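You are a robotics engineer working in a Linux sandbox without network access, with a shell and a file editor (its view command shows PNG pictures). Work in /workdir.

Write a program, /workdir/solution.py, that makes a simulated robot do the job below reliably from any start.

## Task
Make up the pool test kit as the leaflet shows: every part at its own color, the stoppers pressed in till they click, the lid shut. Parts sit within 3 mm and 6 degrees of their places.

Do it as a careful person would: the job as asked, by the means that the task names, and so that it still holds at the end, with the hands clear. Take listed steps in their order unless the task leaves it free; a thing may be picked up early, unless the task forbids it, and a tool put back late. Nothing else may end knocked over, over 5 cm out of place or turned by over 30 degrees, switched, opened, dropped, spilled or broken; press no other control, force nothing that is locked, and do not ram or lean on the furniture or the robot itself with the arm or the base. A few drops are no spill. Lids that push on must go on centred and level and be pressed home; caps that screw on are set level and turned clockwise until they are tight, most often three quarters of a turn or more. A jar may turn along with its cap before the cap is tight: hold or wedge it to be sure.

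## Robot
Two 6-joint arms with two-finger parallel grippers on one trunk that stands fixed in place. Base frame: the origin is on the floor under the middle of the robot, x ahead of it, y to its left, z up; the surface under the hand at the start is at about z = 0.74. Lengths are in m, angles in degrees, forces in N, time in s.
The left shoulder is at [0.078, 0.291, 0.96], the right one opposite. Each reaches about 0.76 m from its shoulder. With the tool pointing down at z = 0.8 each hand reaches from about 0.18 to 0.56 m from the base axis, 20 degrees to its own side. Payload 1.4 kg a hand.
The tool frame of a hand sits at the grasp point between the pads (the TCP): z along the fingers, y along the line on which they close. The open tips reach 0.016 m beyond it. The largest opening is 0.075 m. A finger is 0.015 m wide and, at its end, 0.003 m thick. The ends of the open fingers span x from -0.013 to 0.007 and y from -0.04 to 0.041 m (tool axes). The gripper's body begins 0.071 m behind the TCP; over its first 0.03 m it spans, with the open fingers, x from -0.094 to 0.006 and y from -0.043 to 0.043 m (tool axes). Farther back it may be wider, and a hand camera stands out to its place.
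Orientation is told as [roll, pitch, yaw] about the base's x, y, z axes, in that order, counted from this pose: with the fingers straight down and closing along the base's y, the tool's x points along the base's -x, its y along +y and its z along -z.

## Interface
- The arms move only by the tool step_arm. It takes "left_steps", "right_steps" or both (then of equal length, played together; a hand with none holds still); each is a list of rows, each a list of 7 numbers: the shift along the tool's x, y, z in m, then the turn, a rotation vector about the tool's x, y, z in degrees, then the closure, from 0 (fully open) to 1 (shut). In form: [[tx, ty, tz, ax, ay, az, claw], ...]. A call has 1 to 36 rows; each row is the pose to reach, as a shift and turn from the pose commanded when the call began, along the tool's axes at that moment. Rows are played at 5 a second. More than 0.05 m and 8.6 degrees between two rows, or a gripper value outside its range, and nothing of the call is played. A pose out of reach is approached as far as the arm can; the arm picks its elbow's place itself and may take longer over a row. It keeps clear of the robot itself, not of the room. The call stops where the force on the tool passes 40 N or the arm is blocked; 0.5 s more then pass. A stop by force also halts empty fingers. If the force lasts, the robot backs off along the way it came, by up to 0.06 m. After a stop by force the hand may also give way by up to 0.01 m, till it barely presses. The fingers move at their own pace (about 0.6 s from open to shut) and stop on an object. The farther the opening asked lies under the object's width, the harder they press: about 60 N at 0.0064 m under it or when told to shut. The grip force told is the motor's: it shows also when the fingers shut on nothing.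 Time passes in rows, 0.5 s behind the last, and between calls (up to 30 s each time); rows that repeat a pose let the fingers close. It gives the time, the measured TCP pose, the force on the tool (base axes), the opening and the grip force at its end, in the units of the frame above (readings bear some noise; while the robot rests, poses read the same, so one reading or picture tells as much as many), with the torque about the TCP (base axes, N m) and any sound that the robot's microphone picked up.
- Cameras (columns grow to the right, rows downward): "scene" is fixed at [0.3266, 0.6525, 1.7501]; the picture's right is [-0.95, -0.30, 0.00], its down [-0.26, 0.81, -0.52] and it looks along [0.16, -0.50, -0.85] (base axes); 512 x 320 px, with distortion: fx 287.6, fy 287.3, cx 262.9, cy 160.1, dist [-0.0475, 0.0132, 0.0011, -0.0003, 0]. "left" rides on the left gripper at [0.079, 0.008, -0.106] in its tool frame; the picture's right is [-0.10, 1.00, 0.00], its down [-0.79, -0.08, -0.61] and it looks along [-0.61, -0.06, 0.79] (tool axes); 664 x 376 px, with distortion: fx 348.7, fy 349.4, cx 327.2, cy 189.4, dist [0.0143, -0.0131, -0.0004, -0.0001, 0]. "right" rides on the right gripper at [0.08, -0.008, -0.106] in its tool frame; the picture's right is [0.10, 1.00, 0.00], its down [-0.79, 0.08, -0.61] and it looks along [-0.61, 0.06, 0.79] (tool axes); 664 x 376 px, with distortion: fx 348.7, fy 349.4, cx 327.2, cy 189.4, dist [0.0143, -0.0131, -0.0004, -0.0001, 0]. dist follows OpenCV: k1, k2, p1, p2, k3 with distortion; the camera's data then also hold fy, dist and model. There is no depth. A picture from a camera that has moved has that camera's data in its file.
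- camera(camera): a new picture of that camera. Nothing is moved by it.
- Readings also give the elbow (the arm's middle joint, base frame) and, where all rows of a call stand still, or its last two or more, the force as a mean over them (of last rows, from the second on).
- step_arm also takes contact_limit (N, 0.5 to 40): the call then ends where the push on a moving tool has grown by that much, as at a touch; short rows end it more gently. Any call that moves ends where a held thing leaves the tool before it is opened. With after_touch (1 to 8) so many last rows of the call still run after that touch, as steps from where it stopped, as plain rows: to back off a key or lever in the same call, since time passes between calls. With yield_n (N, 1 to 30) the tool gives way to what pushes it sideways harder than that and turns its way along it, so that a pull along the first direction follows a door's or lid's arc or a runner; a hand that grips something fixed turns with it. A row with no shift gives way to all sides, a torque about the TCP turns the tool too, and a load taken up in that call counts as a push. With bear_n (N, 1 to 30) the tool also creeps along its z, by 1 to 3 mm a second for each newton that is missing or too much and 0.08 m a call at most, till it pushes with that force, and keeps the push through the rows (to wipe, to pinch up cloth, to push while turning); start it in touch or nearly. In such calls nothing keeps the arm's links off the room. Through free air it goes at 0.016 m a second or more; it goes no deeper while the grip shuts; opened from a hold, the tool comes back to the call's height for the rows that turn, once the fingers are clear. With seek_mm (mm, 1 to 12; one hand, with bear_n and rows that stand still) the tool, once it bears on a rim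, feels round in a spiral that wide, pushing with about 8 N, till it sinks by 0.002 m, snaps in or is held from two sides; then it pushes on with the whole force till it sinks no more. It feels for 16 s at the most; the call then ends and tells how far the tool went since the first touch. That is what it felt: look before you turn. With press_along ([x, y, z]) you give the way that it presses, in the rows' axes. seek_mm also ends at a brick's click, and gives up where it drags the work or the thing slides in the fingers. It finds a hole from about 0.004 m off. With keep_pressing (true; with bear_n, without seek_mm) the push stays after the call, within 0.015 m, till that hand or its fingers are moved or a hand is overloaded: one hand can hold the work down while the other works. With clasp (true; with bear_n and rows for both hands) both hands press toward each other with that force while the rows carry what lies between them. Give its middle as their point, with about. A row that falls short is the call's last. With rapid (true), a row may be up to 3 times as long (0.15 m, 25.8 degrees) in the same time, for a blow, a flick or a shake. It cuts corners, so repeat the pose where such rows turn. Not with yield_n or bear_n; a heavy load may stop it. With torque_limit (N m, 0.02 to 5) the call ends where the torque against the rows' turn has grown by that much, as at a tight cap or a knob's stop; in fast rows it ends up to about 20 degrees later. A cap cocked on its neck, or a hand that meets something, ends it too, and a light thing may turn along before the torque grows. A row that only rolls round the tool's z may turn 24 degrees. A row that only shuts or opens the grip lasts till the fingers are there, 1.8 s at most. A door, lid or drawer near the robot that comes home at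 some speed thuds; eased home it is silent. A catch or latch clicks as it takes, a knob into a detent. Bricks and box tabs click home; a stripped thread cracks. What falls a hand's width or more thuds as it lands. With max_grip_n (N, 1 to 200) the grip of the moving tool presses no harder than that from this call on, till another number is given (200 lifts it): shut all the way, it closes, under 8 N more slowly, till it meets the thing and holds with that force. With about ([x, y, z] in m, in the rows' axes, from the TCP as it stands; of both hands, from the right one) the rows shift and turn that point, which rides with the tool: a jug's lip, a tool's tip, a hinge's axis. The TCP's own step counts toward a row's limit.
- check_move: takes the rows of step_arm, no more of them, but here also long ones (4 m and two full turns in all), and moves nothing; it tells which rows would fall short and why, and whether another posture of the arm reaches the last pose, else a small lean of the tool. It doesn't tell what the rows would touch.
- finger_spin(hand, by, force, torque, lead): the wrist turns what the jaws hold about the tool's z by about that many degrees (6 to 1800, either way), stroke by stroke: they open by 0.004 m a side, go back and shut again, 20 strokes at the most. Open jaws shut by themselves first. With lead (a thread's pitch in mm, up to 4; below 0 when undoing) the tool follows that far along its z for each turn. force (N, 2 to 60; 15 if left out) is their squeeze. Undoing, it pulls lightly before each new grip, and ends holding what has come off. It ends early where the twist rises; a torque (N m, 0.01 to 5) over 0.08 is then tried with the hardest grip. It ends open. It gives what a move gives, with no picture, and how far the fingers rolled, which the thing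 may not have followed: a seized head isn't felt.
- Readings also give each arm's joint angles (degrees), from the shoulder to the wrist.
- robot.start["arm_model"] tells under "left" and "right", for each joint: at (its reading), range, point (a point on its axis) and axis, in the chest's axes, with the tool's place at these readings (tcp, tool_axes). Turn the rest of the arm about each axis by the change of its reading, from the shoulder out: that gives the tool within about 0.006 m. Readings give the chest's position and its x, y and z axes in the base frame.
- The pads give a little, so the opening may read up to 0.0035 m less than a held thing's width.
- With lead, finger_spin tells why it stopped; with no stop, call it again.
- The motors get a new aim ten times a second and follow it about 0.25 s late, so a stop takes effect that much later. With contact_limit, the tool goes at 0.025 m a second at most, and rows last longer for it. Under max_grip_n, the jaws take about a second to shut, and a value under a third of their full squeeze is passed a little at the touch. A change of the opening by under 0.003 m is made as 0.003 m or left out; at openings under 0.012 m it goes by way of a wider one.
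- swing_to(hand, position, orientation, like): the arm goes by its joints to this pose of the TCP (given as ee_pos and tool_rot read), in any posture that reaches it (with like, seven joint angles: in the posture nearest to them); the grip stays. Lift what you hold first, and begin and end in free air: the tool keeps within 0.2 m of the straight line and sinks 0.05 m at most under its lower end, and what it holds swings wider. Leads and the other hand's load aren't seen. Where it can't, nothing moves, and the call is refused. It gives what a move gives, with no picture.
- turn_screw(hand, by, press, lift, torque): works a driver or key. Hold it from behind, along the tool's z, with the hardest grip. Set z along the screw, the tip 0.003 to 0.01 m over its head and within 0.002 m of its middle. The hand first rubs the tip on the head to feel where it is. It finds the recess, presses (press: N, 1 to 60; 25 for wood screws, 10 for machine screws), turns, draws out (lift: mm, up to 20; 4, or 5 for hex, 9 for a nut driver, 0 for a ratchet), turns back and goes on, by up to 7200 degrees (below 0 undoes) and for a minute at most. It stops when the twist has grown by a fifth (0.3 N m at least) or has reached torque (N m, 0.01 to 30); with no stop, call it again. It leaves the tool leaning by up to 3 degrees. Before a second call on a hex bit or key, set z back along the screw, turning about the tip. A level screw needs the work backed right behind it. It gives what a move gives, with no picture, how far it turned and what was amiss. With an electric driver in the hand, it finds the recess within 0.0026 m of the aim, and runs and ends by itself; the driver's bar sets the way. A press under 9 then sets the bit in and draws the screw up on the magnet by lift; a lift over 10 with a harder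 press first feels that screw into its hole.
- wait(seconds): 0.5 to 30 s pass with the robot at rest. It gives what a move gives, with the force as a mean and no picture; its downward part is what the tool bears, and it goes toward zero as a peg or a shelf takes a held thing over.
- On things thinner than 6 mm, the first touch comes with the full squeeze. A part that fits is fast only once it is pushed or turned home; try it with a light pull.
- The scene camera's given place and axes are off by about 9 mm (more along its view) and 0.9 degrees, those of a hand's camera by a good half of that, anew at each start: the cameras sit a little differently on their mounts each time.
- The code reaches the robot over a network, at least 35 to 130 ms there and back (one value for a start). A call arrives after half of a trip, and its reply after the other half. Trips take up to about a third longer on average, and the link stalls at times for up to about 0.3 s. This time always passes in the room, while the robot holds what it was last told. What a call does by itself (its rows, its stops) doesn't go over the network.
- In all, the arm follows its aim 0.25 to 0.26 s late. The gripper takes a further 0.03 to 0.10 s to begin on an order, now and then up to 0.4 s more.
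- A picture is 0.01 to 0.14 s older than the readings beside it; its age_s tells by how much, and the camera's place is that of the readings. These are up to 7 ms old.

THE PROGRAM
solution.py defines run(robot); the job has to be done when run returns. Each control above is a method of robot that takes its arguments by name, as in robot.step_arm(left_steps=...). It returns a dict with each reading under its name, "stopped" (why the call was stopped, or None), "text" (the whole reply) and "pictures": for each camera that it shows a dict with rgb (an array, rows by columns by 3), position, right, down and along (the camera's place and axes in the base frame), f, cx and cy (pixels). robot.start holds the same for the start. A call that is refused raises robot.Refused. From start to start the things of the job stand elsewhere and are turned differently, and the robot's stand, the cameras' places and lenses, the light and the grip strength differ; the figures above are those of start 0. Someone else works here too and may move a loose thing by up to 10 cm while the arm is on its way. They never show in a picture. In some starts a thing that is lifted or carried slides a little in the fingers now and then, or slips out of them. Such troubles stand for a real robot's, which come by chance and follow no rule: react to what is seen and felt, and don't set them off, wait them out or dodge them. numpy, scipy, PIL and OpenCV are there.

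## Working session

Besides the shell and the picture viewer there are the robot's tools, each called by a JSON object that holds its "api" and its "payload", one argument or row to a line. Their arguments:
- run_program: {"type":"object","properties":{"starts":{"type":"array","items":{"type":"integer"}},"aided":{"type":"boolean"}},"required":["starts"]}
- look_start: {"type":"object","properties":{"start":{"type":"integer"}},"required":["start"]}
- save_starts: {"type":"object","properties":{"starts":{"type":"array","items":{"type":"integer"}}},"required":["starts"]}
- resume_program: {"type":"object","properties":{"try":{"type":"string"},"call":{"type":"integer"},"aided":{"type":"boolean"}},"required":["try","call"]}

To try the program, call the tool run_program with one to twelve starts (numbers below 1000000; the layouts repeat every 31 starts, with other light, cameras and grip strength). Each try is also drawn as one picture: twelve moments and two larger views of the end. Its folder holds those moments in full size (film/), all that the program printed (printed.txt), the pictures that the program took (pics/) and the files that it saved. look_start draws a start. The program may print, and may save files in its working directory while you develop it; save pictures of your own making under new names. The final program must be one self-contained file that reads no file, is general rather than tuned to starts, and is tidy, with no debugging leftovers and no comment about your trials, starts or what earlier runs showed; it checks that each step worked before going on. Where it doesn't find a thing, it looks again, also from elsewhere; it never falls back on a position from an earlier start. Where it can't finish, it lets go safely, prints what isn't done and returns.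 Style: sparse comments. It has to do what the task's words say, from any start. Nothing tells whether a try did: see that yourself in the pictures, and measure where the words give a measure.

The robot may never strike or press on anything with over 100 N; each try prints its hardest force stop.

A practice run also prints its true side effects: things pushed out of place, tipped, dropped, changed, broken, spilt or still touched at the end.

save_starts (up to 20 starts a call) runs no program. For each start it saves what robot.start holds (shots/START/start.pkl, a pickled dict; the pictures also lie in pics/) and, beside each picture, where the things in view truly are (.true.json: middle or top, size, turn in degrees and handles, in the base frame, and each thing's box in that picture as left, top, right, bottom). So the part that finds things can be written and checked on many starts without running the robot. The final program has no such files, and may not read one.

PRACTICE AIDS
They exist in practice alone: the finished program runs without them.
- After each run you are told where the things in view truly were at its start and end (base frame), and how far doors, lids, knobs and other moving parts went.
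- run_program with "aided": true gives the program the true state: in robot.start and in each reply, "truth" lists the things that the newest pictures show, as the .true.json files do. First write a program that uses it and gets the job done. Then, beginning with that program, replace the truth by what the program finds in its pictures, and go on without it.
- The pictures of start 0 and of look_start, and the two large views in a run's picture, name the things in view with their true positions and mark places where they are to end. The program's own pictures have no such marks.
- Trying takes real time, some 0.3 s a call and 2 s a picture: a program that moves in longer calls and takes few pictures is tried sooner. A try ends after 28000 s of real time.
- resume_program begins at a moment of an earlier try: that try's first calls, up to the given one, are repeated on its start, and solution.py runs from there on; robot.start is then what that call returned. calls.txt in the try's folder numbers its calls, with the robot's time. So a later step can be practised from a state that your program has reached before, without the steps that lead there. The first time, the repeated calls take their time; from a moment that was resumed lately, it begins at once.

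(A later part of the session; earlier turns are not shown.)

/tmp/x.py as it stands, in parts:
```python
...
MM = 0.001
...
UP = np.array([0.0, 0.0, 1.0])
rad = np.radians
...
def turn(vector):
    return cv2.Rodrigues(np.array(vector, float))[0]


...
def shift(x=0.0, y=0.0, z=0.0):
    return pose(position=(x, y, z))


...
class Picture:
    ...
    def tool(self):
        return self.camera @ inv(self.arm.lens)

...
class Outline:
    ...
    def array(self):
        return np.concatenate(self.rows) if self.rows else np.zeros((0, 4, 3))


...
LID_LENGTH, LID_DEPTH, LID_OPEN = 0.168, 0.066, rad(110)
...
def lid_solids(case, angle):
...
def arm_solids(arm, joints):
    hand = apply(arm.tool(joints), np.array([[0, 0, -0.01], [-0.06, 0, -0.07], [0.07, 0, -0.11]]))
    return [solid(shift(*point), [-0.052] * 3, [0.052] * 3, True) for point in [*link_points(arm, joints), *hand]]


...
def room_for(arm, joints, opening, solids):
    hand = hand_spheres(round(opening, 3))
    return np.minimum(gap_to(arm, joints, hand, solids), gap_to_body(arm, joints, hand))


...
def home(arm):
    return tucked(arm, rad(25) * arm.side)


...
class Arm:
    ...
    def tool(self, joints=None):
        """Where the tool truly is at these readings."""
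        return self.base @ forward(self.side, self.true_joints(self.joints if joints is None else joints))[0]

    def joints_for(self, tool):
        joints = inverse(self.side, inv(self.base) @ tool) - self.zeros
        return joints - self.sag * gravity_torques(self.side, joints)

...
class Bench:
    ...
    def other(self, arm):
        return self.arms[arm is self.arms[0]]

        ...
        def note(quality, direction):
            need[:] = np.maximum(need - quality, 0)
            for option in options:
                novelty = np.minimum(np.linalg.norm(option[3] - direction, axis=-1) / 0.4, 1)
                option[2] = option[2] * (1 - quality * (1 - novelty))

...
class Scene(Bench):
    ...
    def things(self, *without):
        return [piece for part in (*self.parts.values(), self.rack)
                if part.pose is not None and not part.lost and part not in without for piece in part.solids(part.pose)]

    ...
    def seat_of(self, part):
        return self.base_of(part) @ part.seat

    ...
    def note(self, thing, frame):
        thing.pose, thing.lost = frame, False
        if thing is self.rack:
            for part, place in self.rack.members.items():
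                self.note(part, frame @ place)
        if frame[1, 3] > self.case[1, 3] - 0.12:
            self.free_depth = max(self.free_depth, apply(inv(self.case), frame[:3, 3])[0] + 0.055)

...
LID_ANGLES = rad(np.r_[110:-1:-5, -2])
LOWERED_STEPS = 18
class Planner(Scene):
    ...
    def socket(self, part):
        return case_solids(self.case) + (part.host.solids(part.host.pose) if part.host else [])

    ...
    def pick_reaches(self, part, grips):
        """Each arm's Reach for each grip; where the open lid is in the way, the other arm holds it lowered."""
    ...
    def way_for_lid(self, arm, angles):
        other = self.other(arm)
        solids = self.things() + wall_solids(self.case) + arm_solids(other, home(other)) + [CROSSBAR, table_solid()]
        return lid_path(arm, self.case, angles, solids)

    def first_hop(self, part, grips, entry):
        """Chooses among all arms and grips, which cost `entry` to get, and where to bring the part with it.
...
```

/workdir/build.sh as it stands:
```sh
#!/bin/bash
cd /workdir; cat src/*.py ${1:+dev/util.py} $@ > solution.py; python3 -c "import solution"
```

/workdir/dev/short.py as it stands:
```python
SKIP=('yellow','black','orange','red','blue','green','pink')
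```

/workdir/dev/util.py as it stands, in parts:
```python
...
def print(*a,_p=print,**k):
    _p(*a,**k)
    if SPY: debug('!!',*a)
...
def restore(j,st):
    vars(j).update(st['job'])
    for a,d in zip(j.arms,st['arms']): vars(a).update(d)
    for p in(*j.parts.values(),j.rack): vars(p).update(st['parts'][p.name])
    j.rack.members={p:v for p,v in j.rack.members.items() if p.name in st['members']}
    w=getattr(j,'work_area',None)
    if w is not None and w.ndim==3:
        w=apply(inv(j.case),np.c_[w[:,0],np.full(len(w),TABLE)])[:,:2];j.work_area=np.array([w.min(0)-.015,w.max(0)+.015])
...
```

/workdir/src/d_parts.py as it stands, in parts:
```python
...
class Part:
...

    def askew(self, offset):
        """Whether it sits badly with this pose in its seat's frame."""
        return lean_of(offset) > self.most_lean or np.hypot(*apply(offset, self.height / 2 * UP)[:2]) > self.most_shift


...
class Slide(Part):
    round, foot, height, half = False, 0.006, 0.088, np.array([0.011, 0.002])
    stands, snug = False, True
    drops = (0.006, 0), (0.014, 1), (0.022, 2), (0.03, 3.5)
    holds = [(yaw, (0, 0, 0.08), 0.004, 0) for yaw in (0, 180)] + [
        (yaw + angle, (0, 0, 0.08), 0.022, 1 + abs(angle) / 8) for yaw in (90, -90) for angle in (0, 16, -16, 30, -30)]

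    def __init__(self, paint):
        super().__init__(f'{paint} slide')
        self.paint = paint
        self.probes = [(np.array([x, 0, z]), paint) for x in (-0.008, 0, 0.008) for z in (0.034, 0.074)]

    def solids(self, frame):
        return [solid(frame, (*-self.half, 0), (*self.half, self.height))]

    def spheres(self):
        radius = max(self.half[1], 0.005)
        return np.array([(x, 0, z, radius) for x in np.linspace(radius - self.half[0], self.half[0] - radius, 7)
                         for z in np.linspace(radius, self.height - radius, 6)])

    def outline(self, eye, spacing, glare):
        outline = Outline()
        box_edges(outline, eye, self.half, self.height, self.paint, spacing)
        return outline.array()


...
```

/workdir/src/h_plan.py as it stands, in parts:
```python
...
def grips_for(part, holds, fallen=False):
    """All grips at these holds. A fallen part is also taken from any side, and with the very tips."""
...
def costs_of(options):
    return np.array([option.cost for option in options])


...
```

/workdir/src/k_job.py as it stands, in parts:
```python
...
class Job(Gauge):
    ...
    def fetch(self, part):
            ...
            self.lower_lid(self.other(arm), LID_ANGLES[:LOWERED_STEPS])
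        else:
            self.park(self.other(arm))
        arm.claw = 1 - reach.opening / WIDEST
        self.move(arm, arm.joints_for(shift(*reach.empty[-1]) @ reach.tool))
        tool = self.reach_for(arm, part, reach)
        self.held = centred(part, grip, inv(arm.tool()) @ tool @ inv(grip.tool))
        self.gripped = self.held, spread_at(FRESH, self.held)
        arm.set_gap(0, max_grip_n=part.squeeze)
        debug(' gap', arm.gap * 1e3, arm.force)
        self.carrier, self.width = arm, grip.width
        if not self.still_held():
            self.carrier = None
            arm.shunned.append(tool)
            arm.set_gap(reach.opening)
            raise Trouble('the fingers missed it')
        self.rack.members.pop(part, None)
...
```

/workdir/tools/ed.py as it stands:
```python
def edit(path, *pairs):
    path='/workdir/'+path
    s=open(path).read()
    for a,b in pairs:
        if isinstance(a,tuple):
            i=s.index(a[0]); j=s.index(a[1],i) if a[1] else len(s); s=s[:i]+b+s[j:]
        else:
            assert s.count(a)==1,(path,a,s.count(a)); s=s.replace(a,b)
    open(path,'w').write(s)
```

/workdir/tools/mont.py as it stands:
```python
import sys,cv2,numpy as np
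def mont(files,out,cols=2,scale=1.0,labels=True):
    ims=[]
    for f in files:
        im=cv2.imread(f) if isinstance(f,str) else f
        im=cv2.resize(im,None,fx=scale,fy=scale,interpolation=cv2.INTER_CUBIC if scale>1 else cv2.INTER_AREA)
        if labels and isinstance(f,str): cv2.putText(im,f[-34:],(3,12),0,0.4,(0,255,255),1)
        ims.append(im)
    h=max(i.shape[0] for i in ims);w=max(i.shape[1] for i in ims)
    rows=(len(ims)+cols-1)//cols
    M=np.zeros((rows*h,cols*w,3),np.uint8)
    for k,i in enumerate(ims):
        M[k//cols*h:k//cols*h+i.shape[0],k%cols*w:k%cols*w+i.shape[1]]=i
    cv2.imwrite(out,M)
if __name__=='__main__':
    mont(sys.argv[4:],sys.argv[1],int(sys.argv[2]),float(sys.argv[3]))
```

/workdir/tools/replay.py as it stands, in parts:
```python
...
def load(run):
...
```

```bash
cd /workdir/tools && cat > e.py <<'EOF'
from ed import edit
edit('src/d_parts.py',
("""        (yaw + angle, (0, 0, 0.08), 0.022, 1 + abs(angle) / 8) for yaw in (90, -90) for angle in (0, 16, -16, 30, -30)]
""","""        (yaw + angle, turn(rad(yaw + angle) * UP) @ (abs(angle) / 5 * MM, 0, 0.08), 0.022, 1 + (angle / 11) ** 2)
        for yaw in (90, -90) for angle in (0, 12, -12, 22, -22, 30, -30)]
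"""),
("""    def askew(self, offset):
""","""    def squeeze_for(self, tool):
        \"\"\"Held aslant by two corners, a flat part may shoot out of a hard grip.\"\"\"
        return 25 if not self.round and 0.1 < abs(tool[1, 1]) < 0.9 else self.squeeze

    def askew(self, offset):
"""))
edit('src/k_job.py',("max_grip_n=part.squeeze)","max_grip_n=part.squeeze_for(grip.tool))"))
EOF
python3 e.py && cd .. && ./build.sh dev/short.py && cd tools && OMP_NUM_THREADS=1 python3 s2.py | grep -E "w22|NONE|RELAY"
```

```text
1 | yel (0.56,-0.35) r 0.1+1.0+1.1 w22 tilt 25 ang 0 pad [ 0.  0. 80.] drop 14 1s | red (0.55,-0.40) r 0.1+1.0+2.6 w22 tilt 20 ang 0 pad [ 0.  0. 80.] drop 22 1s 
4 | yel (0.56,-0.21) r 0.1+1.0+1.2 w22 tilt 30 ang 0 pad [ 0.  0. 80.] drop 14 1s | red (0.58,-0.26) r 0.1+1.0+2.9 w22 tilt 25 ang 0 pad [ 0.  0. 80.] drop 22 1s 
5 | yel (0.58,-0.26) r 0.0+1.0+1.2 w22 tilt 30 ang 0 pad [ 0.  0. 80.] drop 14 1s | red (0.58,-0.31) r 0.1+1.0+2.8 w22 tilt 25 ang 0 pad [ 0.  0. 80.] drop 22 1s 
6 | yel (0.50,-0.21) r 0.1+1.0+1.2 w22 tilt 30 ang 0 pad [ 0.  0. 80.] drop 14 1s | red (0.51,-0.26) r 0.0+1.0+2.9 w22 tilt 25 ang 0 pad [ 0.  0. 80.] drop 22 1s 
8 | yel (0.53,-0.31) r 0.1+1.0+0.9 w22 tilt 15 ang 0 pad [ 0.  0. 80.] drop 6 1s | red (0.53,-0.36) r 0.0+1.0+2.4 w22 tilt 15 ang 0 pad [ 0.  0. 80.] drop 22 1s 
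10 | yel (0.57,-0.26) r 0.1+1.0+1.2 w22 tilt 30 ang 0 pad [ 0.  0. 80.] drop 14 1s | red (0.56,-0.31) r 0.1+1.0+2.6 w22 tilt 20 ang 0 pad [ 0.  0. 80.] drop 22 1s 
11 | yel (0.69,-0.22) r 9.4+6.0+1.0 w22 tilt 50 ang 22 pad [-2.  4. 80.] drop 14 LID 3s | red (0.68,-0.27) r 0.3+6.8+2.0 w22 tilt 65 ang 22 pad [-2.  4. 80.] drop 22 3s 
15 | yel (0.56,-0.25) r 0.1+1.0+1.2 w22 tilt 30 ang 0 pad [ 0.  0. 80.] drop 14 1s | red (0.56,-0.30) r 0.1+1.0+2.7 w22 tilt 20 ang 0 pad [ 0.  0. 80.] drop 22 1s 
26 | yel (0.62,-0.33) r 0.2+1.2+1.2 w22 tilt 35 ang 0 pad [ 0.  0. 80.] drop 14 1s | red (0.60,-0.37) r 0.1+1.0+2.9 w22 tilt 30 ang 0 pad [ 0.  0. 80.] drop 22 1s 
```

```bash
cd /workdir/tools && cat > s3.py <<'EOF'
from replay import *
S.debug=lambda*a:None
for run in ('065_start73',):
  L=pickle.load(open(f'/workdir/runs/{run}/log.pkl','rb'))
  j=Job(types.SimpleNamespace(start=L['start']));restore(j,pickle.loads(L['marks'][451]))
  for n in('yellow slide','red slide'):
    p=j.parts[n];print(n)
    for angle in (8,12,14,16,18,22,24,26,30):
        ahead=angle/5e3;z=.08
        H=[(yaw+a,(ahead*np.cos(rad(yaw+a)),ahead*np.sin(rad(yaw+a)),z),.022,1) for yaw in(90,-90) for a in(angle,-angle)]
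        G=grips_for(p,H);opt=j.pick_reaches(p,G)
        try: i,put,seat=j.first_hop(p,G,costs_of(opt))
        except Trouble: print(angle,'none');p.lost=False;continue
        g=G[i%len(G)];a=j.arms[i//len(G)];o=j.other(a);r=opt[i]
        q=a.joints_for(shift(*r.empty.T.reshape(3,-1)[:,0])@r.tool)
        tools=np.array([shift(*s)@r.tool for s in r.empty]);Q=a.joints_for(tools)
        if r.lid_lowered:
            path,_=j.way_for_lid(o,LID_ANGLES[:LOWERED_STEPS]);lid=LID_ANGLES[len(path)-1];oj=o.joints_for(path[-1])
        else: lid=LID_OPEN;oj=home(o)
        rooms=[room_for(a,Q,r.opening,s)*1e3 for s in (lid_solids(j.case,lid),arm_solids(o,oj),j.things(p,p.host),j.socket(p))]
        print(f"{angle}: {r.cost:.1f}+{g.cost:.1f}+{put.cost:.1f} t{np.degrees(np.arccos(-g.tool[2,2])):.0f} d{put.drop*1e3:.0f}{' LID'*r.lid_lowered}{'' if seat else ' RELAY'} open {r.opening} lid {np.degrees(lid):.0f}",*[np.round(x).astype(int) for x in rooms],flush=True)
    j.rack.members.pop(p,None);p.placed=True;j.note(p,j.seat_of(p))
EOF
python3 s3.py
```

```text
yellow slide
8 none
12 none
14 none
16 none
18 none
22: 9.4+2.0+1.0 t50 d14 LID open 0.046 lid 25 [ 3  6  8 11] [30 30 30 30] [ 5  9 28 30] [30 30 30 30]
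24: 7.0+1.8+1.0 t45 d14 LID open 0.046 lid 25 [ 8 11 14 19] [30 30 30 30] [ 6  9 27 30] [30 30 30 30]
26: 6.2+2.0+1.0 t50 d14 LID open 0.034 lid 25 [13 17 21 26] [30 30 30 30] [ 9 14 28 30] [30 30 30 30]
30: 6.5+1.8+1.0 t45 d14 LID open 0.046 lid 25 [22 27 30 30] [30 30 30 30] [ 6  9 24 30] [30 30 30 30]
red slide
8: 5.4+1.8+2.6 t45 d22 LID open 0.046 lid 25 [16 14 11  9] [30 30 30 30] [30 30 30 30] [30 30 30 30]
12: 4.9+1.8+2.2 t45 d22 open 0.034 lid 110 [ 4  4 10 20] [30 30 30 30] [30 30 30 30] [30 30 30 30]
14: 3.2+1.8+2.1 t45 d22 open 0.046 lid 110 [ 4  4  6 17] [30 30 30 30] [30 30 30 30] [30 30 30 30]
16: 2.4+1.8+2.1 t45 d22 open 0.046 lid 110 [ 5  5  7 19] [30 30 30 30] [30 30 30 30] [30 30 30 30]
18: 1.5+2.2+2.1 t55 d22 open 0.046 lid 110 [ 6  7 13 28] [30 30 30 30] [30 30 30 30] [30 30 30 30]
22: 0.3+2.8+2.0 t65 d22 open 0.046 lid 110 [ 9 12 24 30] [30 30 30 30] [30 30 30 30] [30 30 30 30]
24: 0.1+2.8+2.0 t65 d22 open 0.046 lid 110 [10 13 26 30] [30 30 30 30] [30 30 30 30] [30 30 30 30]
26: 1.7+1.8+1.2 t45 d14 open 0.034 lid 110 [ 9 13 21 30] [30 30 30 30] [30 30 30 30] [30 30 30 30]
30: 0.2+2.5+1.2 t60 d14 open 0.046 lid 110 [10 15 28 30] [30 30 30 30] [30 30 30 30] [30 30 30 30]
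```

```bash
cd /workdir && sed -i 's/for angle in (0, 12, -12, 22, -22, 30, -30)\]/for angle in (0, 16, -16, 25, -25, 33, -33)]/' src/d_parts.py && ./build.sh dev/short.py && cd tools && OMP_NUM_THREADS=1 python3 s2.py | grep -E "^11|NONE|RELAY"
```

```text
11 | yel (0.69,-0.22) r 6.3+7.2+1.0 w22 tilt 50 ang 25 pad [-2.  5. 80.] drop 14 LID 3s | red (0.68,-0.27) r 2.4+3.9+2.1 w22 tilt 45 ang 16 pad [-1.  3. 80.] drop 22 3s 
```

{"api": "run_program", "payload": {
  "starts": [42,135,166,197],
  "aided": true
}}

```text
start 42: the program ran to its end; ended at 1183 s after 626 calls; force stops 0; side effects: none; picture: runs/069_start42/film.png
truly, at the start (base frame, m): green reagent bottle middle [0.35, 0.158, 0.782], turned 76.0 degrees; red reagent bottle middle [0.541, 0.34, 0.782], turned 119.0 degrees; purple reagent bottle middle [0.335, 0.305, 0.782], turned 144.0 degrees; yellow reagent bottle middle [0.572, 0.167, 0.782], turned -25.0 degrees; black reagent bottle middle [0.469, 0.216, 0.782], turned -177.0 degrees; blue reagent bottle middle [0.627, 0.12, 0.782], turned -160.0 degrees; pink reagent bottle middle [0.429, 0.148, 0.782], turned 139.0 degrees; orange reagent bottle middle [0.567, 0.234, 0.782], turned 29.0 degrees; large brown reagent bottle middle [0.501, -0.453, 0.788], turned -92.0 degrees; large white reagent bottle middle [0.647, -0.396, 0.788], turned 88.0 degrees; twin comparator block middle [0.334, -0.297, 0.78], turned 86.0 degrees; red color slide middle [0.674, -0.272, 0.79], turned -106.0 degrees; yellow color slide middle [0.687, -0.223, 0.79], turned -106.0 degrees; sample tube middle [0.341, -0.099, 0.778], turned -46.0 degrees; stirrer middle [0.662, -0.32, 0.792], turned -106.0 degrees; red stopper middle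 [0.411, -0.258, 0.751], turned -30.0 degrees
truly, at the end (base frame, m): green reagent bottle middle [0.35, 0.158, 0.782], turned 76.0 degrees; red reagent bottle middle [0.541, 0.34, 0.782], turned 119.0 degrees; purple reagent bottle middle [0.492, -0.095, 0.786], turned 65.0 degrees; yellow reagent bottle middle [0.572, 0.167, 0.782], turned -25.0 degrees; black reagent bottle middle [0.469, 0.216, 0.782], turned -177.0 degrees; blue reagent bottle middle [0.627, 0.12, 0.782], turned -160.0 degrees; pink reagent bottle middle [0.429, 0.148, 0.782], turned 139.0 degrees; orange reagent bottle middle [0.567, 0.234, 0.782], turned 29.0 degrees; large brown reagent bottle middle [0.54, -0.141, 0.792], turned -112.0 degrees; large white reagent bottle middle [0.542, -0.19, 0.792], turned 148.0 degrees; twin comparator block middle [0.436, -0.076, 0.784], turned -90.0 degrees; red color slide middle [0.416, -0.071, 0.788], turned -90.0 degrees; yellow color slide middle [0.436, -0.09, 0.796], turned -89.0 degrees; sample tube middle [0.49, -0.14, 0.782], turned -66.0 degrees; stirrer middle [0.49, -0.19, 0.79], turned -81.0 degrees; red stopper middle [0.411, -0.258, 0.751], turned -30.0 degrees
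red slide: it did not go in.
red slide: it sits askew.
red slide: no grip brings it to its place.
red slide: no grip brings it to its place.
red slide: no grip brings it to its place.
Stopped: the red slide was not found. Not done: yellow, black, orange, red, blue, green, pink, red slide, yellow stopper, red stopper, shutting the lid.

start 135: the program ran to its end; ended at 1027 s after 526 calls; force stops 0; side effects: none; picture: runs/069_start135/film.png
truly, at the start (base frame, m): green reagent bottle middle [0.35, 0.158, 0.782], turned 76.0 degrees; red reagent bottle middle [0.541, 0.34, 0.782], turned 119.0 degrees; purple reagent bottle middle [0.335, 0.305, 0.782], turned 144.0 degrees; yellow reagent bottle middle [0.572, 0.167, 0.782], turned -25.0 degrees; black reagent bottle middle [0.469, 0.216, 0.782], turned -177.0 degrees; blue reagent bottle middle [0.627, 0.12, 0.782], turned -160.0 degrees; pink reagent bottle middle [0.429, 0.148, 0.782], turned 139.0 degrees; orange reagent bottle middle [0.567, 0.234, 0.782], turned 29.0 degrees; large brown reagent bottle middle [0.501, -0.453, 0.788], turned -92.0 degrees; large white reagent bottle middle [0.647, -0.396, 0.788], turned 88.0 degrees; twin comparator block middle [0.334, -0.297, 0.78], turned 86.0 degrees; red color slide middle [0.674, -0.272, 0.79], turned -106.0 degrees; yellow color slide middle [0.687, -0.223, 0.79], turned -106.0 degrees; sample tube middle [0.341, -0.099, 0.778], turned -46.0 degrees; stirrer middle [0.662, -0.32, 0.792], turned -106.0 degrees; red stopper middle [0.411, -0.258, 0.751], turned -30.0 degrees
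truly, at the end (base frame, m): green reagent bottle middle [0.35, 0.158, 0.782], turned 76.0 degrees; red reagent bottle middle [0.541, 0.34, 0.782], turned 119.0 degrees; purple reagent bottle middle [0.489, -0.096, 0.786], turned 66.0 degrees; yellow reagent bottle middle [0.572, 0.167, 0.782], turned -25.0 degrees; black reagent bottle middle [0.469, 0.216, 0.782], turned -177.0 degrees; blue reagent bottle middle [0.627, 0.12, 0.782], turned -160.0 degrees; pink reagent bottle middle [0.429, 0.148, 0.782], turned 139.0 degrees; orange reagent bottle middle [0.567, 0.234, 0.782], turned 29.0 degrees; large brown reagent bottle middle [0.537, -0.142, 0.792], turned -112.0 degrees; large white reagent bottle middle [0.539, -0.191, 0.792], turned 149.0 degrees; twin comparator block middle [0.434, -0.076, 0.784], turned -90.0 degrees; red color slide middle [0.672, -0.271, 0.79], turned -105.0 degrees; yellow color slide middle [0.401, -0.099, 0.803], turned -90.0 degrees; sample tube middle [0.487, -0.141, 0.782], turned -67.0 degrees; stirrer middle [0.488, -0.191, 0.79], turned -81.0 degrees; red stopper middle [0.411, -0.258, 0.751], turned -30.0 degrees
yellow slide: it sits askew.
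yellow slide: no grip brings it to its place.
Stopped: the yellow slide was not found. Not done: yellow, black, orange, red, blue, green, pink, yellow slide, red slide, yellow stopper, red stopper, shutting the lid.

start 166: the program ran to its end; ended at 817 s after 472 calls; force stops 0; side effects: none; picture: runs/069_start166/film.png
truly, at the start (base frame, m): green reagent bottle middle [0.35, 0.158, 0.782], turned 76.0 degrees; red reagent bottle middle [0.541, 0.34, 0.782], turned 119.0 degrees; purple reagent bottle middle [0.335, 0.305, 0.782], turned 144.0 degrees; yellow reagent bottle middle [0.572, 0.167, 0.782], turned -25.0 degrees; black reagent bottle middle [0.469, 0.216, 0.782], turned -177.0 degrees; blue reagent bottle middle [0.627, 0.12, 0.782], turned -160.0 degrees; pink reagent bottle middle [0.429, 0.148, 0.782], turned 139.0 degrees; orange reagent bottle middle [0.567, 0.234, 0.782], turned 29.0 degrees; large brown reagent bottle middle [0.501, -0.453, 0.788], turned -92.0 degrees; large white reagent bottle middle [0.647, -0.396, 0.788], turned 88.0 degrees; twin comparator block middle [0.334, -0.297, 0.78], turned 86.0 degrees; red color slide middle [0.674, -0.272, 0.79], turned -106.0 degrees; sample tube middle [0.341, -0.099, 0.778], turned -46.0 degrees; stirrer middle [0.662, -0.32, 0.792], turned -106.0 degrees; red stopper middle [0.411, -0.258, 0.751], turned -30.0 degrees; yellow stopper middle [0.366, -0.155, 0.751], turned -120.0 degrees
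truly, at the end (base frame, m): green reagent bottle middle [0.35, 0.158, 0.782], turned 76.0 degrees; red reagent bottle middle [0.541, 0.34, 0.782], turned 119.0 degrees; purple reagent bottle middle [0.493, -0.095, 0.786], turned 65.0 degrees; yellow reagent bottle middle [0.572, 0.167, 0.782], turned -25.0 degrees; black reagent bottle middle [0.469, 0.216, 0.782], turned -177.0 degrees; blue reagent bottle middle [0.627, 0.12, 0.782], turned -160.0 degrees; pink reagent bottle middle [0.429, 0.148, 0.782], turned 139.0 degrees; orange reagent bottle middle [0.567, 0.234, 0.782], turned 29.0 degrees; large brown reagent bottle middle [0.541, -0.14, 0.792], turned -112.0 degrees; large white reagent bottle middle [0.542, -0.192, 0.792], turned 149.0 degrees; twin comparator block middle [0.438, -0.074, 0.784], turned -90.0 degrees; red color slide middle [0.438, -0.059, 0.796], turned -89.0 degrees; yellow color slide middle [0.437, -0.089, 0.796], turned -91.0 degrees; sample tube middle [0.491, -0.14, 0.782], turned -68.0 degrees; stirrer middle [0.491, -0.19, 0.79], turned -82.0 degrees; red stopper middle [0.438, -0.034, 0.827], turned -10.0 degrees
The kit is made up and its lid is shut.

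start 197: the program ran to its end; ended at 1107 s after 620 calls; force stops 0; side effects: none; picture: runs/069_start197/film.png
truly, at the start (base frame, m): green reagent bottle middle [0.35, 0.158, 0.782], turned 76.0 degrees; red reagent bottle middle [0.541, 0.34, 0.782], turned 119.0 degrees; purple reagent bottle middle [0.335, 0.305, 0.782], turned 144.0 degrees; yellow reagent bottle middle [0.572, 0.167, 0.782], turned -25.0 degrees; black reagent bottle middle [0.469, 0.216, 0.782], turned -177.0 degrees; blue reagent bottle middle [0.627, 0.12, 0.782], turned -160.0 degrees; pink reagent bottle middle [0.429, 0.148, 0.782], turned 139.0 degrees; orange reagent bottle middle [0.567, 0.234, 0.782], turned 29.0 degrees; large brown reagent bottle middle [0.501, -0.453, 0.788], turned -92.0 degrees; large white reagent bottle middle [0.647, -0.396, 0.788], turned 88.0 degrees; twin comparator block middle [0.334, -0.297, 0.78], turned 86.0 degrees; red color slide middle [0.674, -0.272, 0.79], turned -106.0 degrees; yellow color slide middle [0.687, -0.223, 0.79], turned -106.0 degrees; sample tube middle [0.341, -0.099, 0.778], turned -46.0 degrees; stirrer middle [0.662, -0.32, 0.792], turned -106.0 degrees; red stopper middle [0.411, -0.258, 0.751], turned -30.0 degrees
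truly, at the end (base frame, m): green reagent bottle middle [0.35, 0.158, 0.782], turned 76.0 degrees; red reagent bottle middle [0.541, 0.34, 0.782], turned 119.0 degrees; purple reagent bottle middle [0.492, -0.096, 0.786], turned 65.0 degrees; yellow reagent bottle middle [0.572, 0.167, 0.782], turned -25.0 degrees; black reagent bottle middle [0.469, 0.216, 0.782], turned -177.0 degrees; blue reagent bottle middle [0.627, 0.12, 0.782], turned -160.0 degrees; pink reagent bottle middle [0.429, 0.148, 0.782], turned 139.0 degrees; orange reagent bottle middle [0.567, 0.234, 0.782], turned 29.0 degrees; large brown reagent bottle middle [0.541, -0.141, 0.792], turned -112.0 degrees; large white reagent bottle middle [0.541, -0.191, 0.792], turned 139.0 degrees; twin comparator block middle [0.436, -0.074, 0.784], turned -90.0 degrees; red color slide middle [0.413, -0.017, 0.755], turned -9.0 degrees; yellow color slide middle [0.436, -0.089, 0.796], turned -90.0 degrees; sample tube middle [0.49, -0.141, 0.782], turned -67.0 degrees; stirrer middle [0.486, -0.194, 0.79], turned -80.0 degrees; red stopper middle [0.411, -0.258, 0.751], turned -30.0 degrees
yellow slide: it did not go in.
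red slide: it did not go in.
red slide: it is not seen in its place.
Stopped: the red slide was not found. Not done: yellow, black, orange, red, blue, green, pink, red slide, yellow stopper, red stopper, shutting the lid.
```

```bash
cd /workdir && for s in 135 166; do echo == $s; awk '/yellow slide right tilt/{f=1} f' runs/069_start$s/debug.txt | grep -vE "survey|candid|closer" | cut -c1-190 | sed 's/  */ /g' | head -58; done
```

```text
== 135
[299 71s] yellow slide right tilt 50.0 0.022 lid True open 0.034
[303 71s] tab 0.05 18
[305 71s] led 0.05 [-1.88 0.43 0.47] [ 0.8 1. -1.4] {}
[308 71s] seen 0.986 70 [ -1.43 -0.72 -1.33 2.74 -20.91 -126.96]
[311 71s] seen 0.904 75 [ -1.29 3.08 1.12 0.24 8.63 -41.25]
[313 71s] gap 21.1 [-1.7 -0.5 1.1]
[316 72s] held 0.693 61 -0.535 [-1.11 0.82 0.01 0.58 6.43 -3.46] true [0.688, -0.223, 0.895] tilt 3 z [0.851, 0.939]
[318 72s] raised 0.05 [ 0.22 -1.21 3.01] [-2.7 3.5 -1.6] {}
[320 72s] released 
[322 72s] plan 1.03 entry 0.0 own 0.0 station 0 1
[325 72s] watcher 0.702 1.0 [0.1 0.2 0.06]
[327 72s] held 0.818 72 -0.364 [-1.01 0.27 0.39 -2.32 4.89 -2.74] true [0.434, -0.092, 0.888] tilt 2 z [0.844, 0.933]
[327 72s] case right 0.75 21 [-2.39 0.84 -0.65 -2.52 -1.04 4.12]
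[329 72s] case left 0.917 11 [-3.12 -0.11 0. 0.83 -0.56 -3.13]
[329 72s] side 0.696 55 0.432 [-3.2 -2.9 2.35 15.86 8.14 8.45]
[329 72s] held 0.818 72 -0.318 [-1.33 0.9 -0.09 -7.61 2.95 -2.68] true [0.434, -0.092, 0.888] tilt 2 z [0.844, 0.932]
[329 73s] host 0.0 0 [ 0. 0. 0. 0. -0. -0.]
[329 73s] rel [ 0.44 1.42 79.44 0.88 2.02 -4.39]
[330 73s] watcher 0.876 1.0 [-0.06 0.23 0.05]
[332 73s] held 0.83 73 -0.308 [-1.32 1.01 -0.11 -5.82 2.95 -2.51] true [0.434, -0.092, 0.888] tilt 2 z [0.844, 0.932]
[332 73s] case right 0.828 24 [-1.99 0.61 -0.97 -2.22 0.45 7.42]
[334 73s] case left 1.0 19 [-2.31 -1.51 -0.21 0.23 -1.07 -2.05]
[334 73s] side 0.5 23 -0.003 [-0.53 1.95 -2.31 10.67 4.36 1. ]
[334 74s] held 0.843 75 -0.266 [ -0.95 0.11 1.09 -12.18 0.73 -2.62] true [0.434, -0.092, 0.888] tilt 2 z [0.844, 0.932]
[334 74s] host 0.0 0 [0. 0. 0. 0. 0. 0.]
[334 74s] rel [-0.47 2.3 78.25 5.39 5.45 -4.94]
[337 74s] held 0.83 73 -0.221 [ -0.76 -0.07 1.06 -14.6 -2.07 -1.96] true [0.432, -0.093, 0.874] tilt 2 z [0.83, 0.918]
[337 74s] case right 0.81 34 [-2.95 0.76 0.6 -2.59 4.09 4.59]
[339 74s] case left 1.0 19 [-2.27 -1.36 -0.43 0.39 -1.53 -2.05]
[339 74s] side 0.5 31 -0.0 [ 0.35 -0.81 0.35 -3.15 -3.24 2.09]
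[339 74s] held 0.818 72 -0.275 [ -0.91 0.23 0.89 -10.14 0.17 -2.26] true [0.432, -0.093, 0.874] tilt 2 z [0.83, 0.918]
[339 75s] host 0.529 27 [ 0.28 0.36 0.01 -1.11 0.49 -1.09]
[339 75s] rel [ 1.09 -0.65 63.36 1.19 -5.87 6.09]
[340 75s] dab (0, 0) [ 4.24 1.87 -2.12] [-1.6 0.4 3.4]
[341 75s] dab (0, 0) [ 4.36 2.73 -2.07] [-1.1 -0.8 3.2]
[342 75s] dab (-1.7, 0) [ 5. 1.31 -2.36] [-0.9 0.2 2.4]
[343 75s] dab (1.7, 0) [ 1.33 3.32 -0.95] [ 0.1 -0.8 2.4]
[344 75s] dab (0, 1.5) [ 3.36 2.04 -1.02] [-0.8 0.5 2.9]
[345 75s] dab (0, -1.5) [ 1.56 -1.38 -1.12] [-0.5 0.6 2. ]
[346 75s] dab (-2.5, 1.7) [ 2.57 3.01 -1.06] [ 0.1 -1.7 2. ]
[347 75s] dab (2.5, -1.7) [ 0.13 -1.82 -0.94] [-0.2 -0.3 2.9]
[348 75s] dab (2.5, 1.7) [-1.68 1.92 -1.02] [0. 1. 2.6]
[349 75s] dab (-2.5, -1.7) [ 4.15 -0.29 -1.08] [-0.3 0.4 2.9]
[350 75s] dab (-4, 0) [ 4.63 1.8 -1.18] [ 0. -0.6 2.6]
[351 75s] dab (4, 0) [-10.88 -4.81 -10.43] [0. 0.1 0.6]
[352 75s] down [ 1.22 0.9 -0.22] [0.8 0.2 0.7]
[357 75s] case left 1.0 19 [-2.34 -1.48 -0.6 0.41 -1.71 -2.43]
[359 75s] case right 0.529 18 [-3.39 0.41 0.41 0.32 2.61 3.19]
[359 75s] host 0.59 157 [ 0.73 0.69 0.19 -3.84 2.25 4.63]
[359 75s] host 0.556 160 [ 0.74 0.63 -0.14 1.53 -1.51 0.9 ]
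[359 76s] done 0.672 [(7, np.int64(27)), (35, np.int64(35))] [ 0.14 -0.01 4.15 -10.78 -6.87 31.61] true [0.418, -0.098, 0.808] tilt 2 z [0.764, 0.852]
[363 76s] case right 0.971 204 [-1.27 -0.93 -0.38 0.64 0.11 1.09]
[370 76s] case right 0.986 218 [-1.55 0.42 0.11 0.7 -1.74 3.38]
[370 76s] host 0.742 184 [-0.02 0.79 -0.05 -5.06 -0.35 1.07]
[370 77s] done 0.667 [(19, np.int64(28))] [ 0.26 -0.38 -1.96 120.18 102.09 42.25] true [0.418, -0.098, 0.808] tilt 2 z [0.764, 0.852]
[370 77s] !! yellow slide: it sits askew.
[370 77s] plan inf entry inf own 4.333 station 0 1
[370 77s] !! yellow slide: no grip brings it to its place.
== 166
[292 63s] yellow slide right tilt 45.0 0.022 lid True open 0.046
[296 63s] tab 0.05 18
[298 63s] led 0.05 [-1.95 0.09 1.62] [ 1.3 -1.2 -0.7] {}
[301 63s] seen 0.962 76 [ -0.09 -0.05 -1.08 7.45 -12.94 -108.22]
[304 63s] seen 0.951 77 [ -1.09 2.8 0.08 4.8 3.92 -27.42]
[306 63s] gap 21.0 [0.3 0.9 1.1]
[309 63s] held 0.771 74 -0.6 [-0.28 1.07 0.27 2.63 -6.46 -0.71] true [0.687, -0.223, 0.895] tilt 3 z [0.851, 0.939]
[311 63s] raised 0.05 [ 2.24 -2.32 0.59] [-3. 3.1 -0.9] {}
[313 63s] released 
[315 64s] plan 1.034 entry 0.0 own 0.0 station 0 1
[318 64s] watcher 0.834 1.0 [-0.07 0.23 0.07]
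[320 64s] held 0.812 78 -0.335 [ 0.43 0.52 0.23 2.06 -15.09 2.23] true [0.434, -0.09, 0.888] tilt 2 z [0.844, 0.932]
[320 64s] case right 1.0 59 [-1.63 0.2 -0.05 -0.53 3.47 -1.12]
[322 64s] case left 0.0 0 [ 0. 0. 0. -0. -0. -0.]
[322 65s] side 0.526 41 -0.06 [-0.59 1.41 -7.27 29.13 13.78 -0.21]
[322 65s] held 0.806 79 -0.187 [ -0.07 1.04 2.08 -3.12 -14.79 2.39] true [0.434, -0.09, 0.888] tilt 2 z [0.844, 0.932]
[322 65s] host 0.889 24 [ 0.11 0.07 -0. -0.18 0.16 -0.28]
[322 65s] rel [-1.84 2.13 77.38 22.16 4.43 0.7 ]
[325 65s] held 0.773 75 -0.063 [ 0.07 0.54 2.08 -4.8 -11.61 1.84] true [0.43, -0.09, 0.872] tilt 1 z [0.828, 0.917]
[325 65s] case right 1.0 67 [-1.11 -0.89 0.31 -1.89 4.42 -3.08]
[327 65s] case left 0.0 0 [ 0. 0. 0. 0. -0. 0.]
[327 65s] side 0.592 45 -0.736 [ 5.38 -4.02 2.17 -6.63 -5.28 20.4 ]
[327 65s] held 0.771 74 -0.055 [ 0.03 0.56 1.3 0.4 -2.76 0.49] true [0.43, -0.09, 0.872] tilt 1 z [0.828, 0.917]
[327 65s] host 0.759 60 [ 0.71 0.27 -0.27 -4.64 0.42 -2.82]
[327 65s] rel [-0.12 -6.62 62.38 -5.44 8.36 4.77]
[328 65s] dab (0, 0) [ 6.15 0.75 -2.1 ] [-1. 0.2 3.5]
[329 65s] dab (0, 0) [ 3.71 3.28 -2.51] [ 0. -1.2 4.7]
[330 65s] dab (-1.7, 0) [ 5.94 2.95 -2.4 ] [-0.9 0.7 4.8]
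[331 65s] dab (1.7, 0) [ 2.49 0.78 -6.03] [-0.5 0.3 1.5]
[332 65s] down [-4.89 -3.63 -6.74] [0.1 0.6 1.9]
[337 65s] case left 1.0 1 [-1.75 -1.44 0.25 0.11 -0.38 -1.57]
[339 65s] case right 0.887 47 [-1.81 0.64 0.17 -2.34 3.64 -0.14]
[339 66s] host 0.656 101 [ 0.58 -2.05 -0.06 4.49 0.4 3.65]
[339 66s] host 0.614 162 [ 0.47 0.59 0.01 1.21 -0.43 -0.24]
[339 66s] done 0.758 [(25, np.int64(30)), (22, np.int64(31))] [-0.22 -0.58 0.43 -4.66 11.02 32.89] true [0.436, -0.09, 0.796] tilt 0 z [0.752, 0.84]
[339 67s] plan 9.738 entry 3.289 own 4.366 station 0 1
[339 67s] red slide right tilt 55.0 0.022 lid False open 0.046
[343 67s] seen 0.986 72 [ 0.89 2.35 -1.21 3.81 -11.18 -77.36]
[346 68s] seen 0.916 76 [ -0.62 1.55 1.18 12.58 7.29 -10.33]
[347 68s] gap 21.3 [-2. -0.8 0. ]
[350 68s] held 0.677 63 -0.078 [-0.9 0.07 0.11 -0.1 9.39 -2.09] true [0.673, -0.272, 0.892] tilt 4 z [0.848, 0.936]
[350 68s] plan 2.318 entry 0.0 own 0.0 station 0 1
[353 68s] watcher 0.631 1.0 [0.11 0.21 0.06]
[355 68s] held 0.763 71 -0.192 [-0.71 -0.24 0.14 -5.24 3.77 -1.05] true [0.434, -0.062, 0.887] tilt 2 z [0.843, 0.931]
[355 68s] case right 0.0 0 [0. 0. 0. 0. 0. 0.]
[357 68s] case left 1.0 14 [-1.3 -0.27 -0.29 1.68 -0.92 -3.55]
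[357 68s] side 0.721 31 -0.137 [-0.36 -2.8 0.98 24.27 10.14 -0.25]
[357 69s] held 0.774 72 -0.161 [ -0.66 -0.51 -0.26 -15.89 0.99 -1.11] true [0.434, -0.062, 0.887] tilt 2 z [0.843, 0.931]
[357 69s] host 0.0 0 [0. 0. 0. 0. 0. 0.]
[357 69s] rel [-0.57 -0.48 70.7 7.69 -1.15 -0.34]
[358 69s] watcher 0.897 1.0 [-0.05 0.23 0.05]
[360 69s] held 0.785 73 -0.16 [ -0.71 -0.37 -0.29 -13.98 1.97 -1.24] true [0.434, -0.062, 0.887] tilt 2 z [0.843, 0.931]
[360 69s] case right 0.0 0 [ 1.34 -0.46 -0.53 0.22 1.63 -0.11]
[362 69s] case left 0.989 89 [-1.85 -0.78 0.1 -0.66 2.06 -0.79]
[362 69s] side 0.606 40 -0.004 [-1.12 1.68 -3.02 9.56 1.3 1.27]
[362 69s] held 0.787 74 -0.046 [-0.77 -0.23 0.7 -5.76 4.2 -1.02] true [0.434, -0.062, 0.887] tilt 2 z [0.843, 0.931]
[362 69s] host 0.0 0 [ 0. 0. 0. -0. 0. -0.]
[362 69s] rel [-1.82 1.42 68.79 27.01 3.98 -0.29]
```

```bash
cd /workdir && cat src/j_sight.py
```

```text
# ---------------------------------------------------------------- measuring at close range

# How well a part's pose in the tool is known: across the pads, along them, and along them once it may have slid.
PINNED = sigmas((0, 0.7, 0), (0.6, 0, 0.8))
FRESH, LOOSE = sigmas((1.5, 0, 1.5), (0, 1, 0)), sigmas((3, 0, 3), (0, 5, 0))
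PICTURE_ERROR = covariance(sigmas(0.3, 0.15))


def unspun(part, frame, like):
    """A round part's turn about its axis means nothing, so it is kept as it was."""
    return frame @ standing(0, 0, -yaw_of(inv(like) @ frame) * part.round, 0)


class Gauge(Planner):
    """Measures parts on the table, in the fingers and in their seats.

    A hand's own camera hardly sees how a part swings between its fingers, so the other hand may watch from the side.
    """

    def __init__(self, robot):
        super().__init__(robot)
        self.carrier = self.watcher = self.held = self.gripped = None

    def sight(self, picture, part, prior, solids):
        """Fits a part that rests near `prior`."""
        lean = 2.3 if part in self.rack.members or part.sunk else 0.3
        middle = shift(*apply(prior, part.height / 2 * UP * (lean_of(prior) > 0.5)))
        doubt = spread_at(sigmas((6, 6, 1.5), (lean, lean, 6)), inv(middle) @ prior)
        fit, _ = fit_along(picture, part, prior, doubt, solids)
        draw('see', picture, [fit])
        debug(' seen', fit.share, fit.hits, six_of(inv(prior) @ fit.pose) * 1e3)
        return unspun(part, fit.pose, prior), fit

    def sight_any_way_up(self, picture, part, prior, solids):
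        """A stopper looks much alike however it rests, so where it fits poorly its other stances are tried."""
        seen, fit = self.sight(picture, part, prior, solids)
        if part.clicks and not part.sunk and 0.15 < fit.share < 0.6:
            place = shift(*apply(seen, part.height / 2 * UP)[:2], TABLE)
            best = max((self.sight(picture, part, place @ stance, solids)
                        for stance in itertools.chain(*part.stances(20))), key=lambda other: other[1].score)
            if best[1].share > 0.6 and best[1].score > 1.4 * fit.score:
                return best
        return seen, fit

    def fit_slid(self, picture, part, tool, solids, hidden):
        """The best fit among the ways in which the part may have slid in the fingers of `tool`."""
        starts = [shift(*-slid * tool[2, :3]) @ pose(turn([0, swing, 0])) @ self.held
                  for slid in (0, 0.007, 0.014) for swing in rad([0, 12, -12, 25, -25])]
        return max((fit_part(picture, part, tool @ held, spread_at(PINNED + LOOSE, held), solids, [COARSE], hidden)
                    for held in starts), key=lambda fit: fit.score)

    def measure_held(self, picture, part):
        """Corrects the part's pose in the fingers; tells whether it may have slid."""
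        held, doubt = self.gripped
        hidden, solids = np.zeros_like(picture.hand), self.socket(part)
        spread = doubt + spread_at(PINNED, held) + PICTURE_ERROR
        fit, slip = fit_along(picture, part, picture.tool @ held, spread, solids, hidden)
        self.gripped = held @ slip, doubt
        debug(' held', fit.share, fit.hits, fit.swell, six_of(inv(picture.tool @ held) @ fit.pose) * 1e3, true_of(part))
        self.held = unspun(part, inv(picture.tool) @ fit.pose, held) if fit.share > 0.25 else held
        draw('held', picture, [fit])
        if self.watcher or part.snug or fit.share > 0.55:
            return False
        other = self.fit_slid(picture, part, picture.tool, solids, hidden)
        return fit.hits < 10 or other.share > 1.3 * fit.share + 0.08

    def sight_case(self, picture, solids):
        """Notes where the rings put the case for this arm as it stands; tells whether they were found."""
        arm = picture.arm
        prior, doubt = arm.case_seen = arm.case_seen or (self.case, covariance(sigmas(4, 0.6)))
        rings = fit_case(picture, prior, doubt + play_covariance(picture, prior), solids, WIDE_AND_NARROW)
        debug(' case', arm.name, rings.share, rings.hits, six_of(inv(self.case) @ rings.pose) * 1e3)
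        draw('case', picture, [rings])
        if rings.hits > 15 and rings.share > 0.55:
            arm.case_seen = rings.pose, rings.covariance
            change = six_of(inv(self.case) @ rings.pose)
            if rings.hits > 60 and (np.linalg.norm(change[:2]) > 0.005 or abs(change[5]) > rad(1.2)):
                self.set_case(rings.pose)
        steepness = unit(picture.eye - apply(prior, PLATE * UP))[2]
        return rings.share > min(0.4, 0.8 * steepness) or rings.tried < 40

    def find_filled_case(self, picture):
        """Looks for the case by the colours of what is in it, then by what shows of its rings; gives a Fit or None."""
        contents = Group('kit', {part: inv(self.case) @ part.pose for part in self.parts.values() if part.sunk})
        stances = [standing(0, 0, yaw_of(self.case) + yaw, 0) for yaw in rad(np.arange(-24, 25, 4))]
        search = Search([picture], self.case[:2, 3] - 0.28, self.case[:2, 3] + 0.28, [])
        for guess in [self.case, *(search.guesses(contents, stances, 4, [], False) if contents.members else ())]:
            solids = [piece for part, place in contents.members.items() for piece in part.solids(guess @ place)]
            fit = fit_case(picture, guess, sigmas((10, 10, 2), (0.6, 0.6, 6)), solids, WIDE_AND_NARROW)
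            if fit.hits > 40 and fit.share > 0.7:
                return fit
        return None

    def sight_seat(self, picture, part, frame):
        """The part's seat as this picture shows it, while the part is at `frame`."""
        base = picture.arm.case_seen[0]
        if part.host:
            base = base @ part.host.seat
            host = fit_part(picture, part.host, base, sigmas((0.7, 0.7, 0.3), (0.25, 0.25, 0.4)),
                            part.solids(frame) + self.things(part, part.host) + case_solids(self.case))
            debug(' host', host.share, host.hits, six_of(inv(base) @ host.pose) * 1e3)
            draw('host', picture, [host])
            if host.share > 0.4:
                base = unspun(part.host, host.pose, base)
        return base @ part.seat

    def post_watcher(self, arm, part, tools, sides):
        """Brings the other camera to one of these sides of the fingers, which will take these poses."""
        other = self.other(arm)
        points = apply(self.seat_of(part), np.outer(part.depth + np.array([0.006, part.height / 2, part.height]), UP))
        swept = [piece for joints in arm.joints_for(np.array(tools)) for piece in arm_solids(arm, joints)]
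        joints, cameras = self.views(other, points[1], 0.15, 0.36, 3000, swept)
        rays = cameras[:, :3, 3] - points[1]
        shown = unhidden(cameras[:, None, :3, 3], points, self.opaque(part)).mean(1)
        merit = np.inner(unit(rays), sides).max(1) * shown ** 2 * np.minimum(0.22 / np.linalg.norm(rays, axis=1), 1)
        apart = link_points(other, joints)[:, :, None] - np.array([frame[:3, 3] for frame, _, _ in swept])
        merit *= np.clip(np.linalg.norm(apart, axis=-1).min((1, 2)) / 0.19, 0, 1) ** 2
        for k in np.argsort(0.04 * travel(other.joints, joints) - merit)[:3]:
            try:
                other.claw = 1.0
                self.move(other, joints[k])
            except Trouble:
                continue
            debug(' watcher', merit[k], shown[k], rays[k])
            self.watcher = other
            return

    def watch(self, part, frame):
        """The watcher's picture, without what the other hand hides."""
        picture, arm = self.watcher.look(), self.other(self.watcher)
        picture.paint(picture.hand, hand_pieces(arm.gap), arm.tool(), 4)
        self.sight_case(picture, part.solids(frame) + self.things(part))
        return picture

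    def measure_from_side(self, part):
        arm = self.carrier
        picture = self.watch(part, arm.tool() @ self.held)
        (own_case, own_doubt), (case, doubt) = arm.case_seen, self.watcher.case_seen
        tool = case @ inv(own_case) @ arm.tool()
        self.held = self.gripped[0]
        prior, solids = tool @ self.held, self.opaque(part)
        loose, own_doubt = spread_at(LOOSE, self.held), spread_at(own_doubt, inv(case) @ prior)
        doubt = loose + spread_at(PINNED, self.held) + own_doubt + spread_at(doubt, inv(case) @ prior) + PICTURE_ERROR
        fit, _ = fit_along(picture, part, prior, doubt, solids)
        if fit.share < 0.55:
            fit = max(fit, self.fit_slid(picture, part, tool, solids, None), key=lambda fit: fit.score)
        seen = six_of(inv(prior) @ unspun(part, fit.pose, prior))
        debug(' side', fit.share, fit.hits, fit.swell, seen * 1e3)
        draw('side', picture, [fit])
        if fit.share > 0.45 and fit.hits > 8:
            depth = np.r_[0.03 * unit(apply(inv(prior), picture.eye)), 0, 0, 0]
            gain = inv(doubt + inv(fit.information) + np.outer(depth, depth))
            frame = arm.tool() @ self.held
            arm.case_seen = frame @ step(-own_doubt @ gain @ seen) @ inv(frame) @ own_case, arm.case_seen[1]
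            self.gripped = self.held @ step(loose @ gain @ seen), loose - loose @ gain @ loose

    def tab_shows(self, angle):
        """Looks from either side whether the lid stands at this angle."""
        place = lid_frame(self.case, angle) @ Tab.place
        for arm in self.arms:
            joints, cameras = self.views(arm, place[:3, 3], 0.2, 0.4, 2000)
            rays = unit(cameras[:, :3, 3] - place[:3, 3]) @ self.case[:3, :3]
            wanted = unit(np.array([-np.sin(angle), arm.side, 1]))
            for picture in self.tour(arm, list(joints[np.argsort(-rays @ wanted)[:1]])):
                fit = fit_part(picture, Tab('tab'), place, sigmas(4, 1))
                debug(' tab', angle, fit.share, fit.hits, six_of(inv(place) @ fit.pose) * 1e3, true_of(self.parts['stirrer']))
                draw('lid', picture, [fit])
                if fit.share > 0.5 and fit.hits > 15 and np.linalg.norm((fit.pose - place)[:3, 3]) < 0.012:
                    return True
        return False

    def seating(self, arm, part):
        """The part's pose in its seat's frame as the hands see it now, or None if it is not seen there."""
        pictures = [self.watch(part, part.pose)] if self.watcher else []
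        pictures.append(arm.look())
        if not self.sight_case(pictures[-1], self.things()):
            return None
        return self.fit_in_seat(part, pictures, [self.sight_seat(picture, part, part.pose) for picture in pictures])

    def inspect(self, part):
        """The same, from views chosen for it."""
        points = apply(self.seat_of(part), np.outer(np.linspace(0.55, 1, 4) * part.height, UP))
        pictures, seats = self.survey(points, sharp=0.19, most=3, screens=self.opaque(part)), []
        for picture in pictures:
            picture.arm.case_seen = None
            self.sight_case(picture, self.things())
            seats.append(self.sight_seat(picture, part, part.pose))
        return self.fit_in_seat(part, pictures, seats)

    def fit_in_seat(self, part, pictures, seats):
        solids = self.opaque(part) + self.socket(part)

        def fit_from(offset):
            doubt, fits = covariance(sigmas((1.2, 1.2, 4), (3, 3, 3) if part.snug else 1)), []
            for picture, seat in zip(pictures, seats):
                fits.append(fit_part(picture, part, seat @ offset, doubt, solids))
                if fits[-1].share > 0.3:
                    offset, doubt = inv(seat) @ fits[-1].pose, fits[-1].covariance + 2 * PICTURE_ERROR
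            return (sum(fit.hits for fit in fits) + 3) / (sum(fit.tried for fit in fits) + 5), offset, fits

        share, offset, fits = fit_from(np.eye(4))
        if share < 0.55:
            lean, rise = (0.4, 0.004) if part.clicks else (0.1, 0.0)
            starts = [shift(z=z) for z in (0.007, 0.014, part.depth)]
            if part.snug:
                starts += [step([0, 0, rise, lean * np.cos(a), lean * np.sin(a), 0]) for a in rad(np.r_[0:360:60])]
            best = max(map(fit_from, starts), key=lambda result: result[0])
            if best[0] > share + 0.15:
                share, offset, fits = best
        for picture, fit in zip(pictures, fits):  # dev
            draw('done' + picture.arm.name, picture, [fit])
        debug(' done', share, [(fit.hits, fit.tried) for fit in fits], six_of(offset) * 1e3, true_of(part))
        return unspun(part, offset, np.eye(4)) if share > 0.3 and sum(fit.hits for fit in fits) > 3 else None
```

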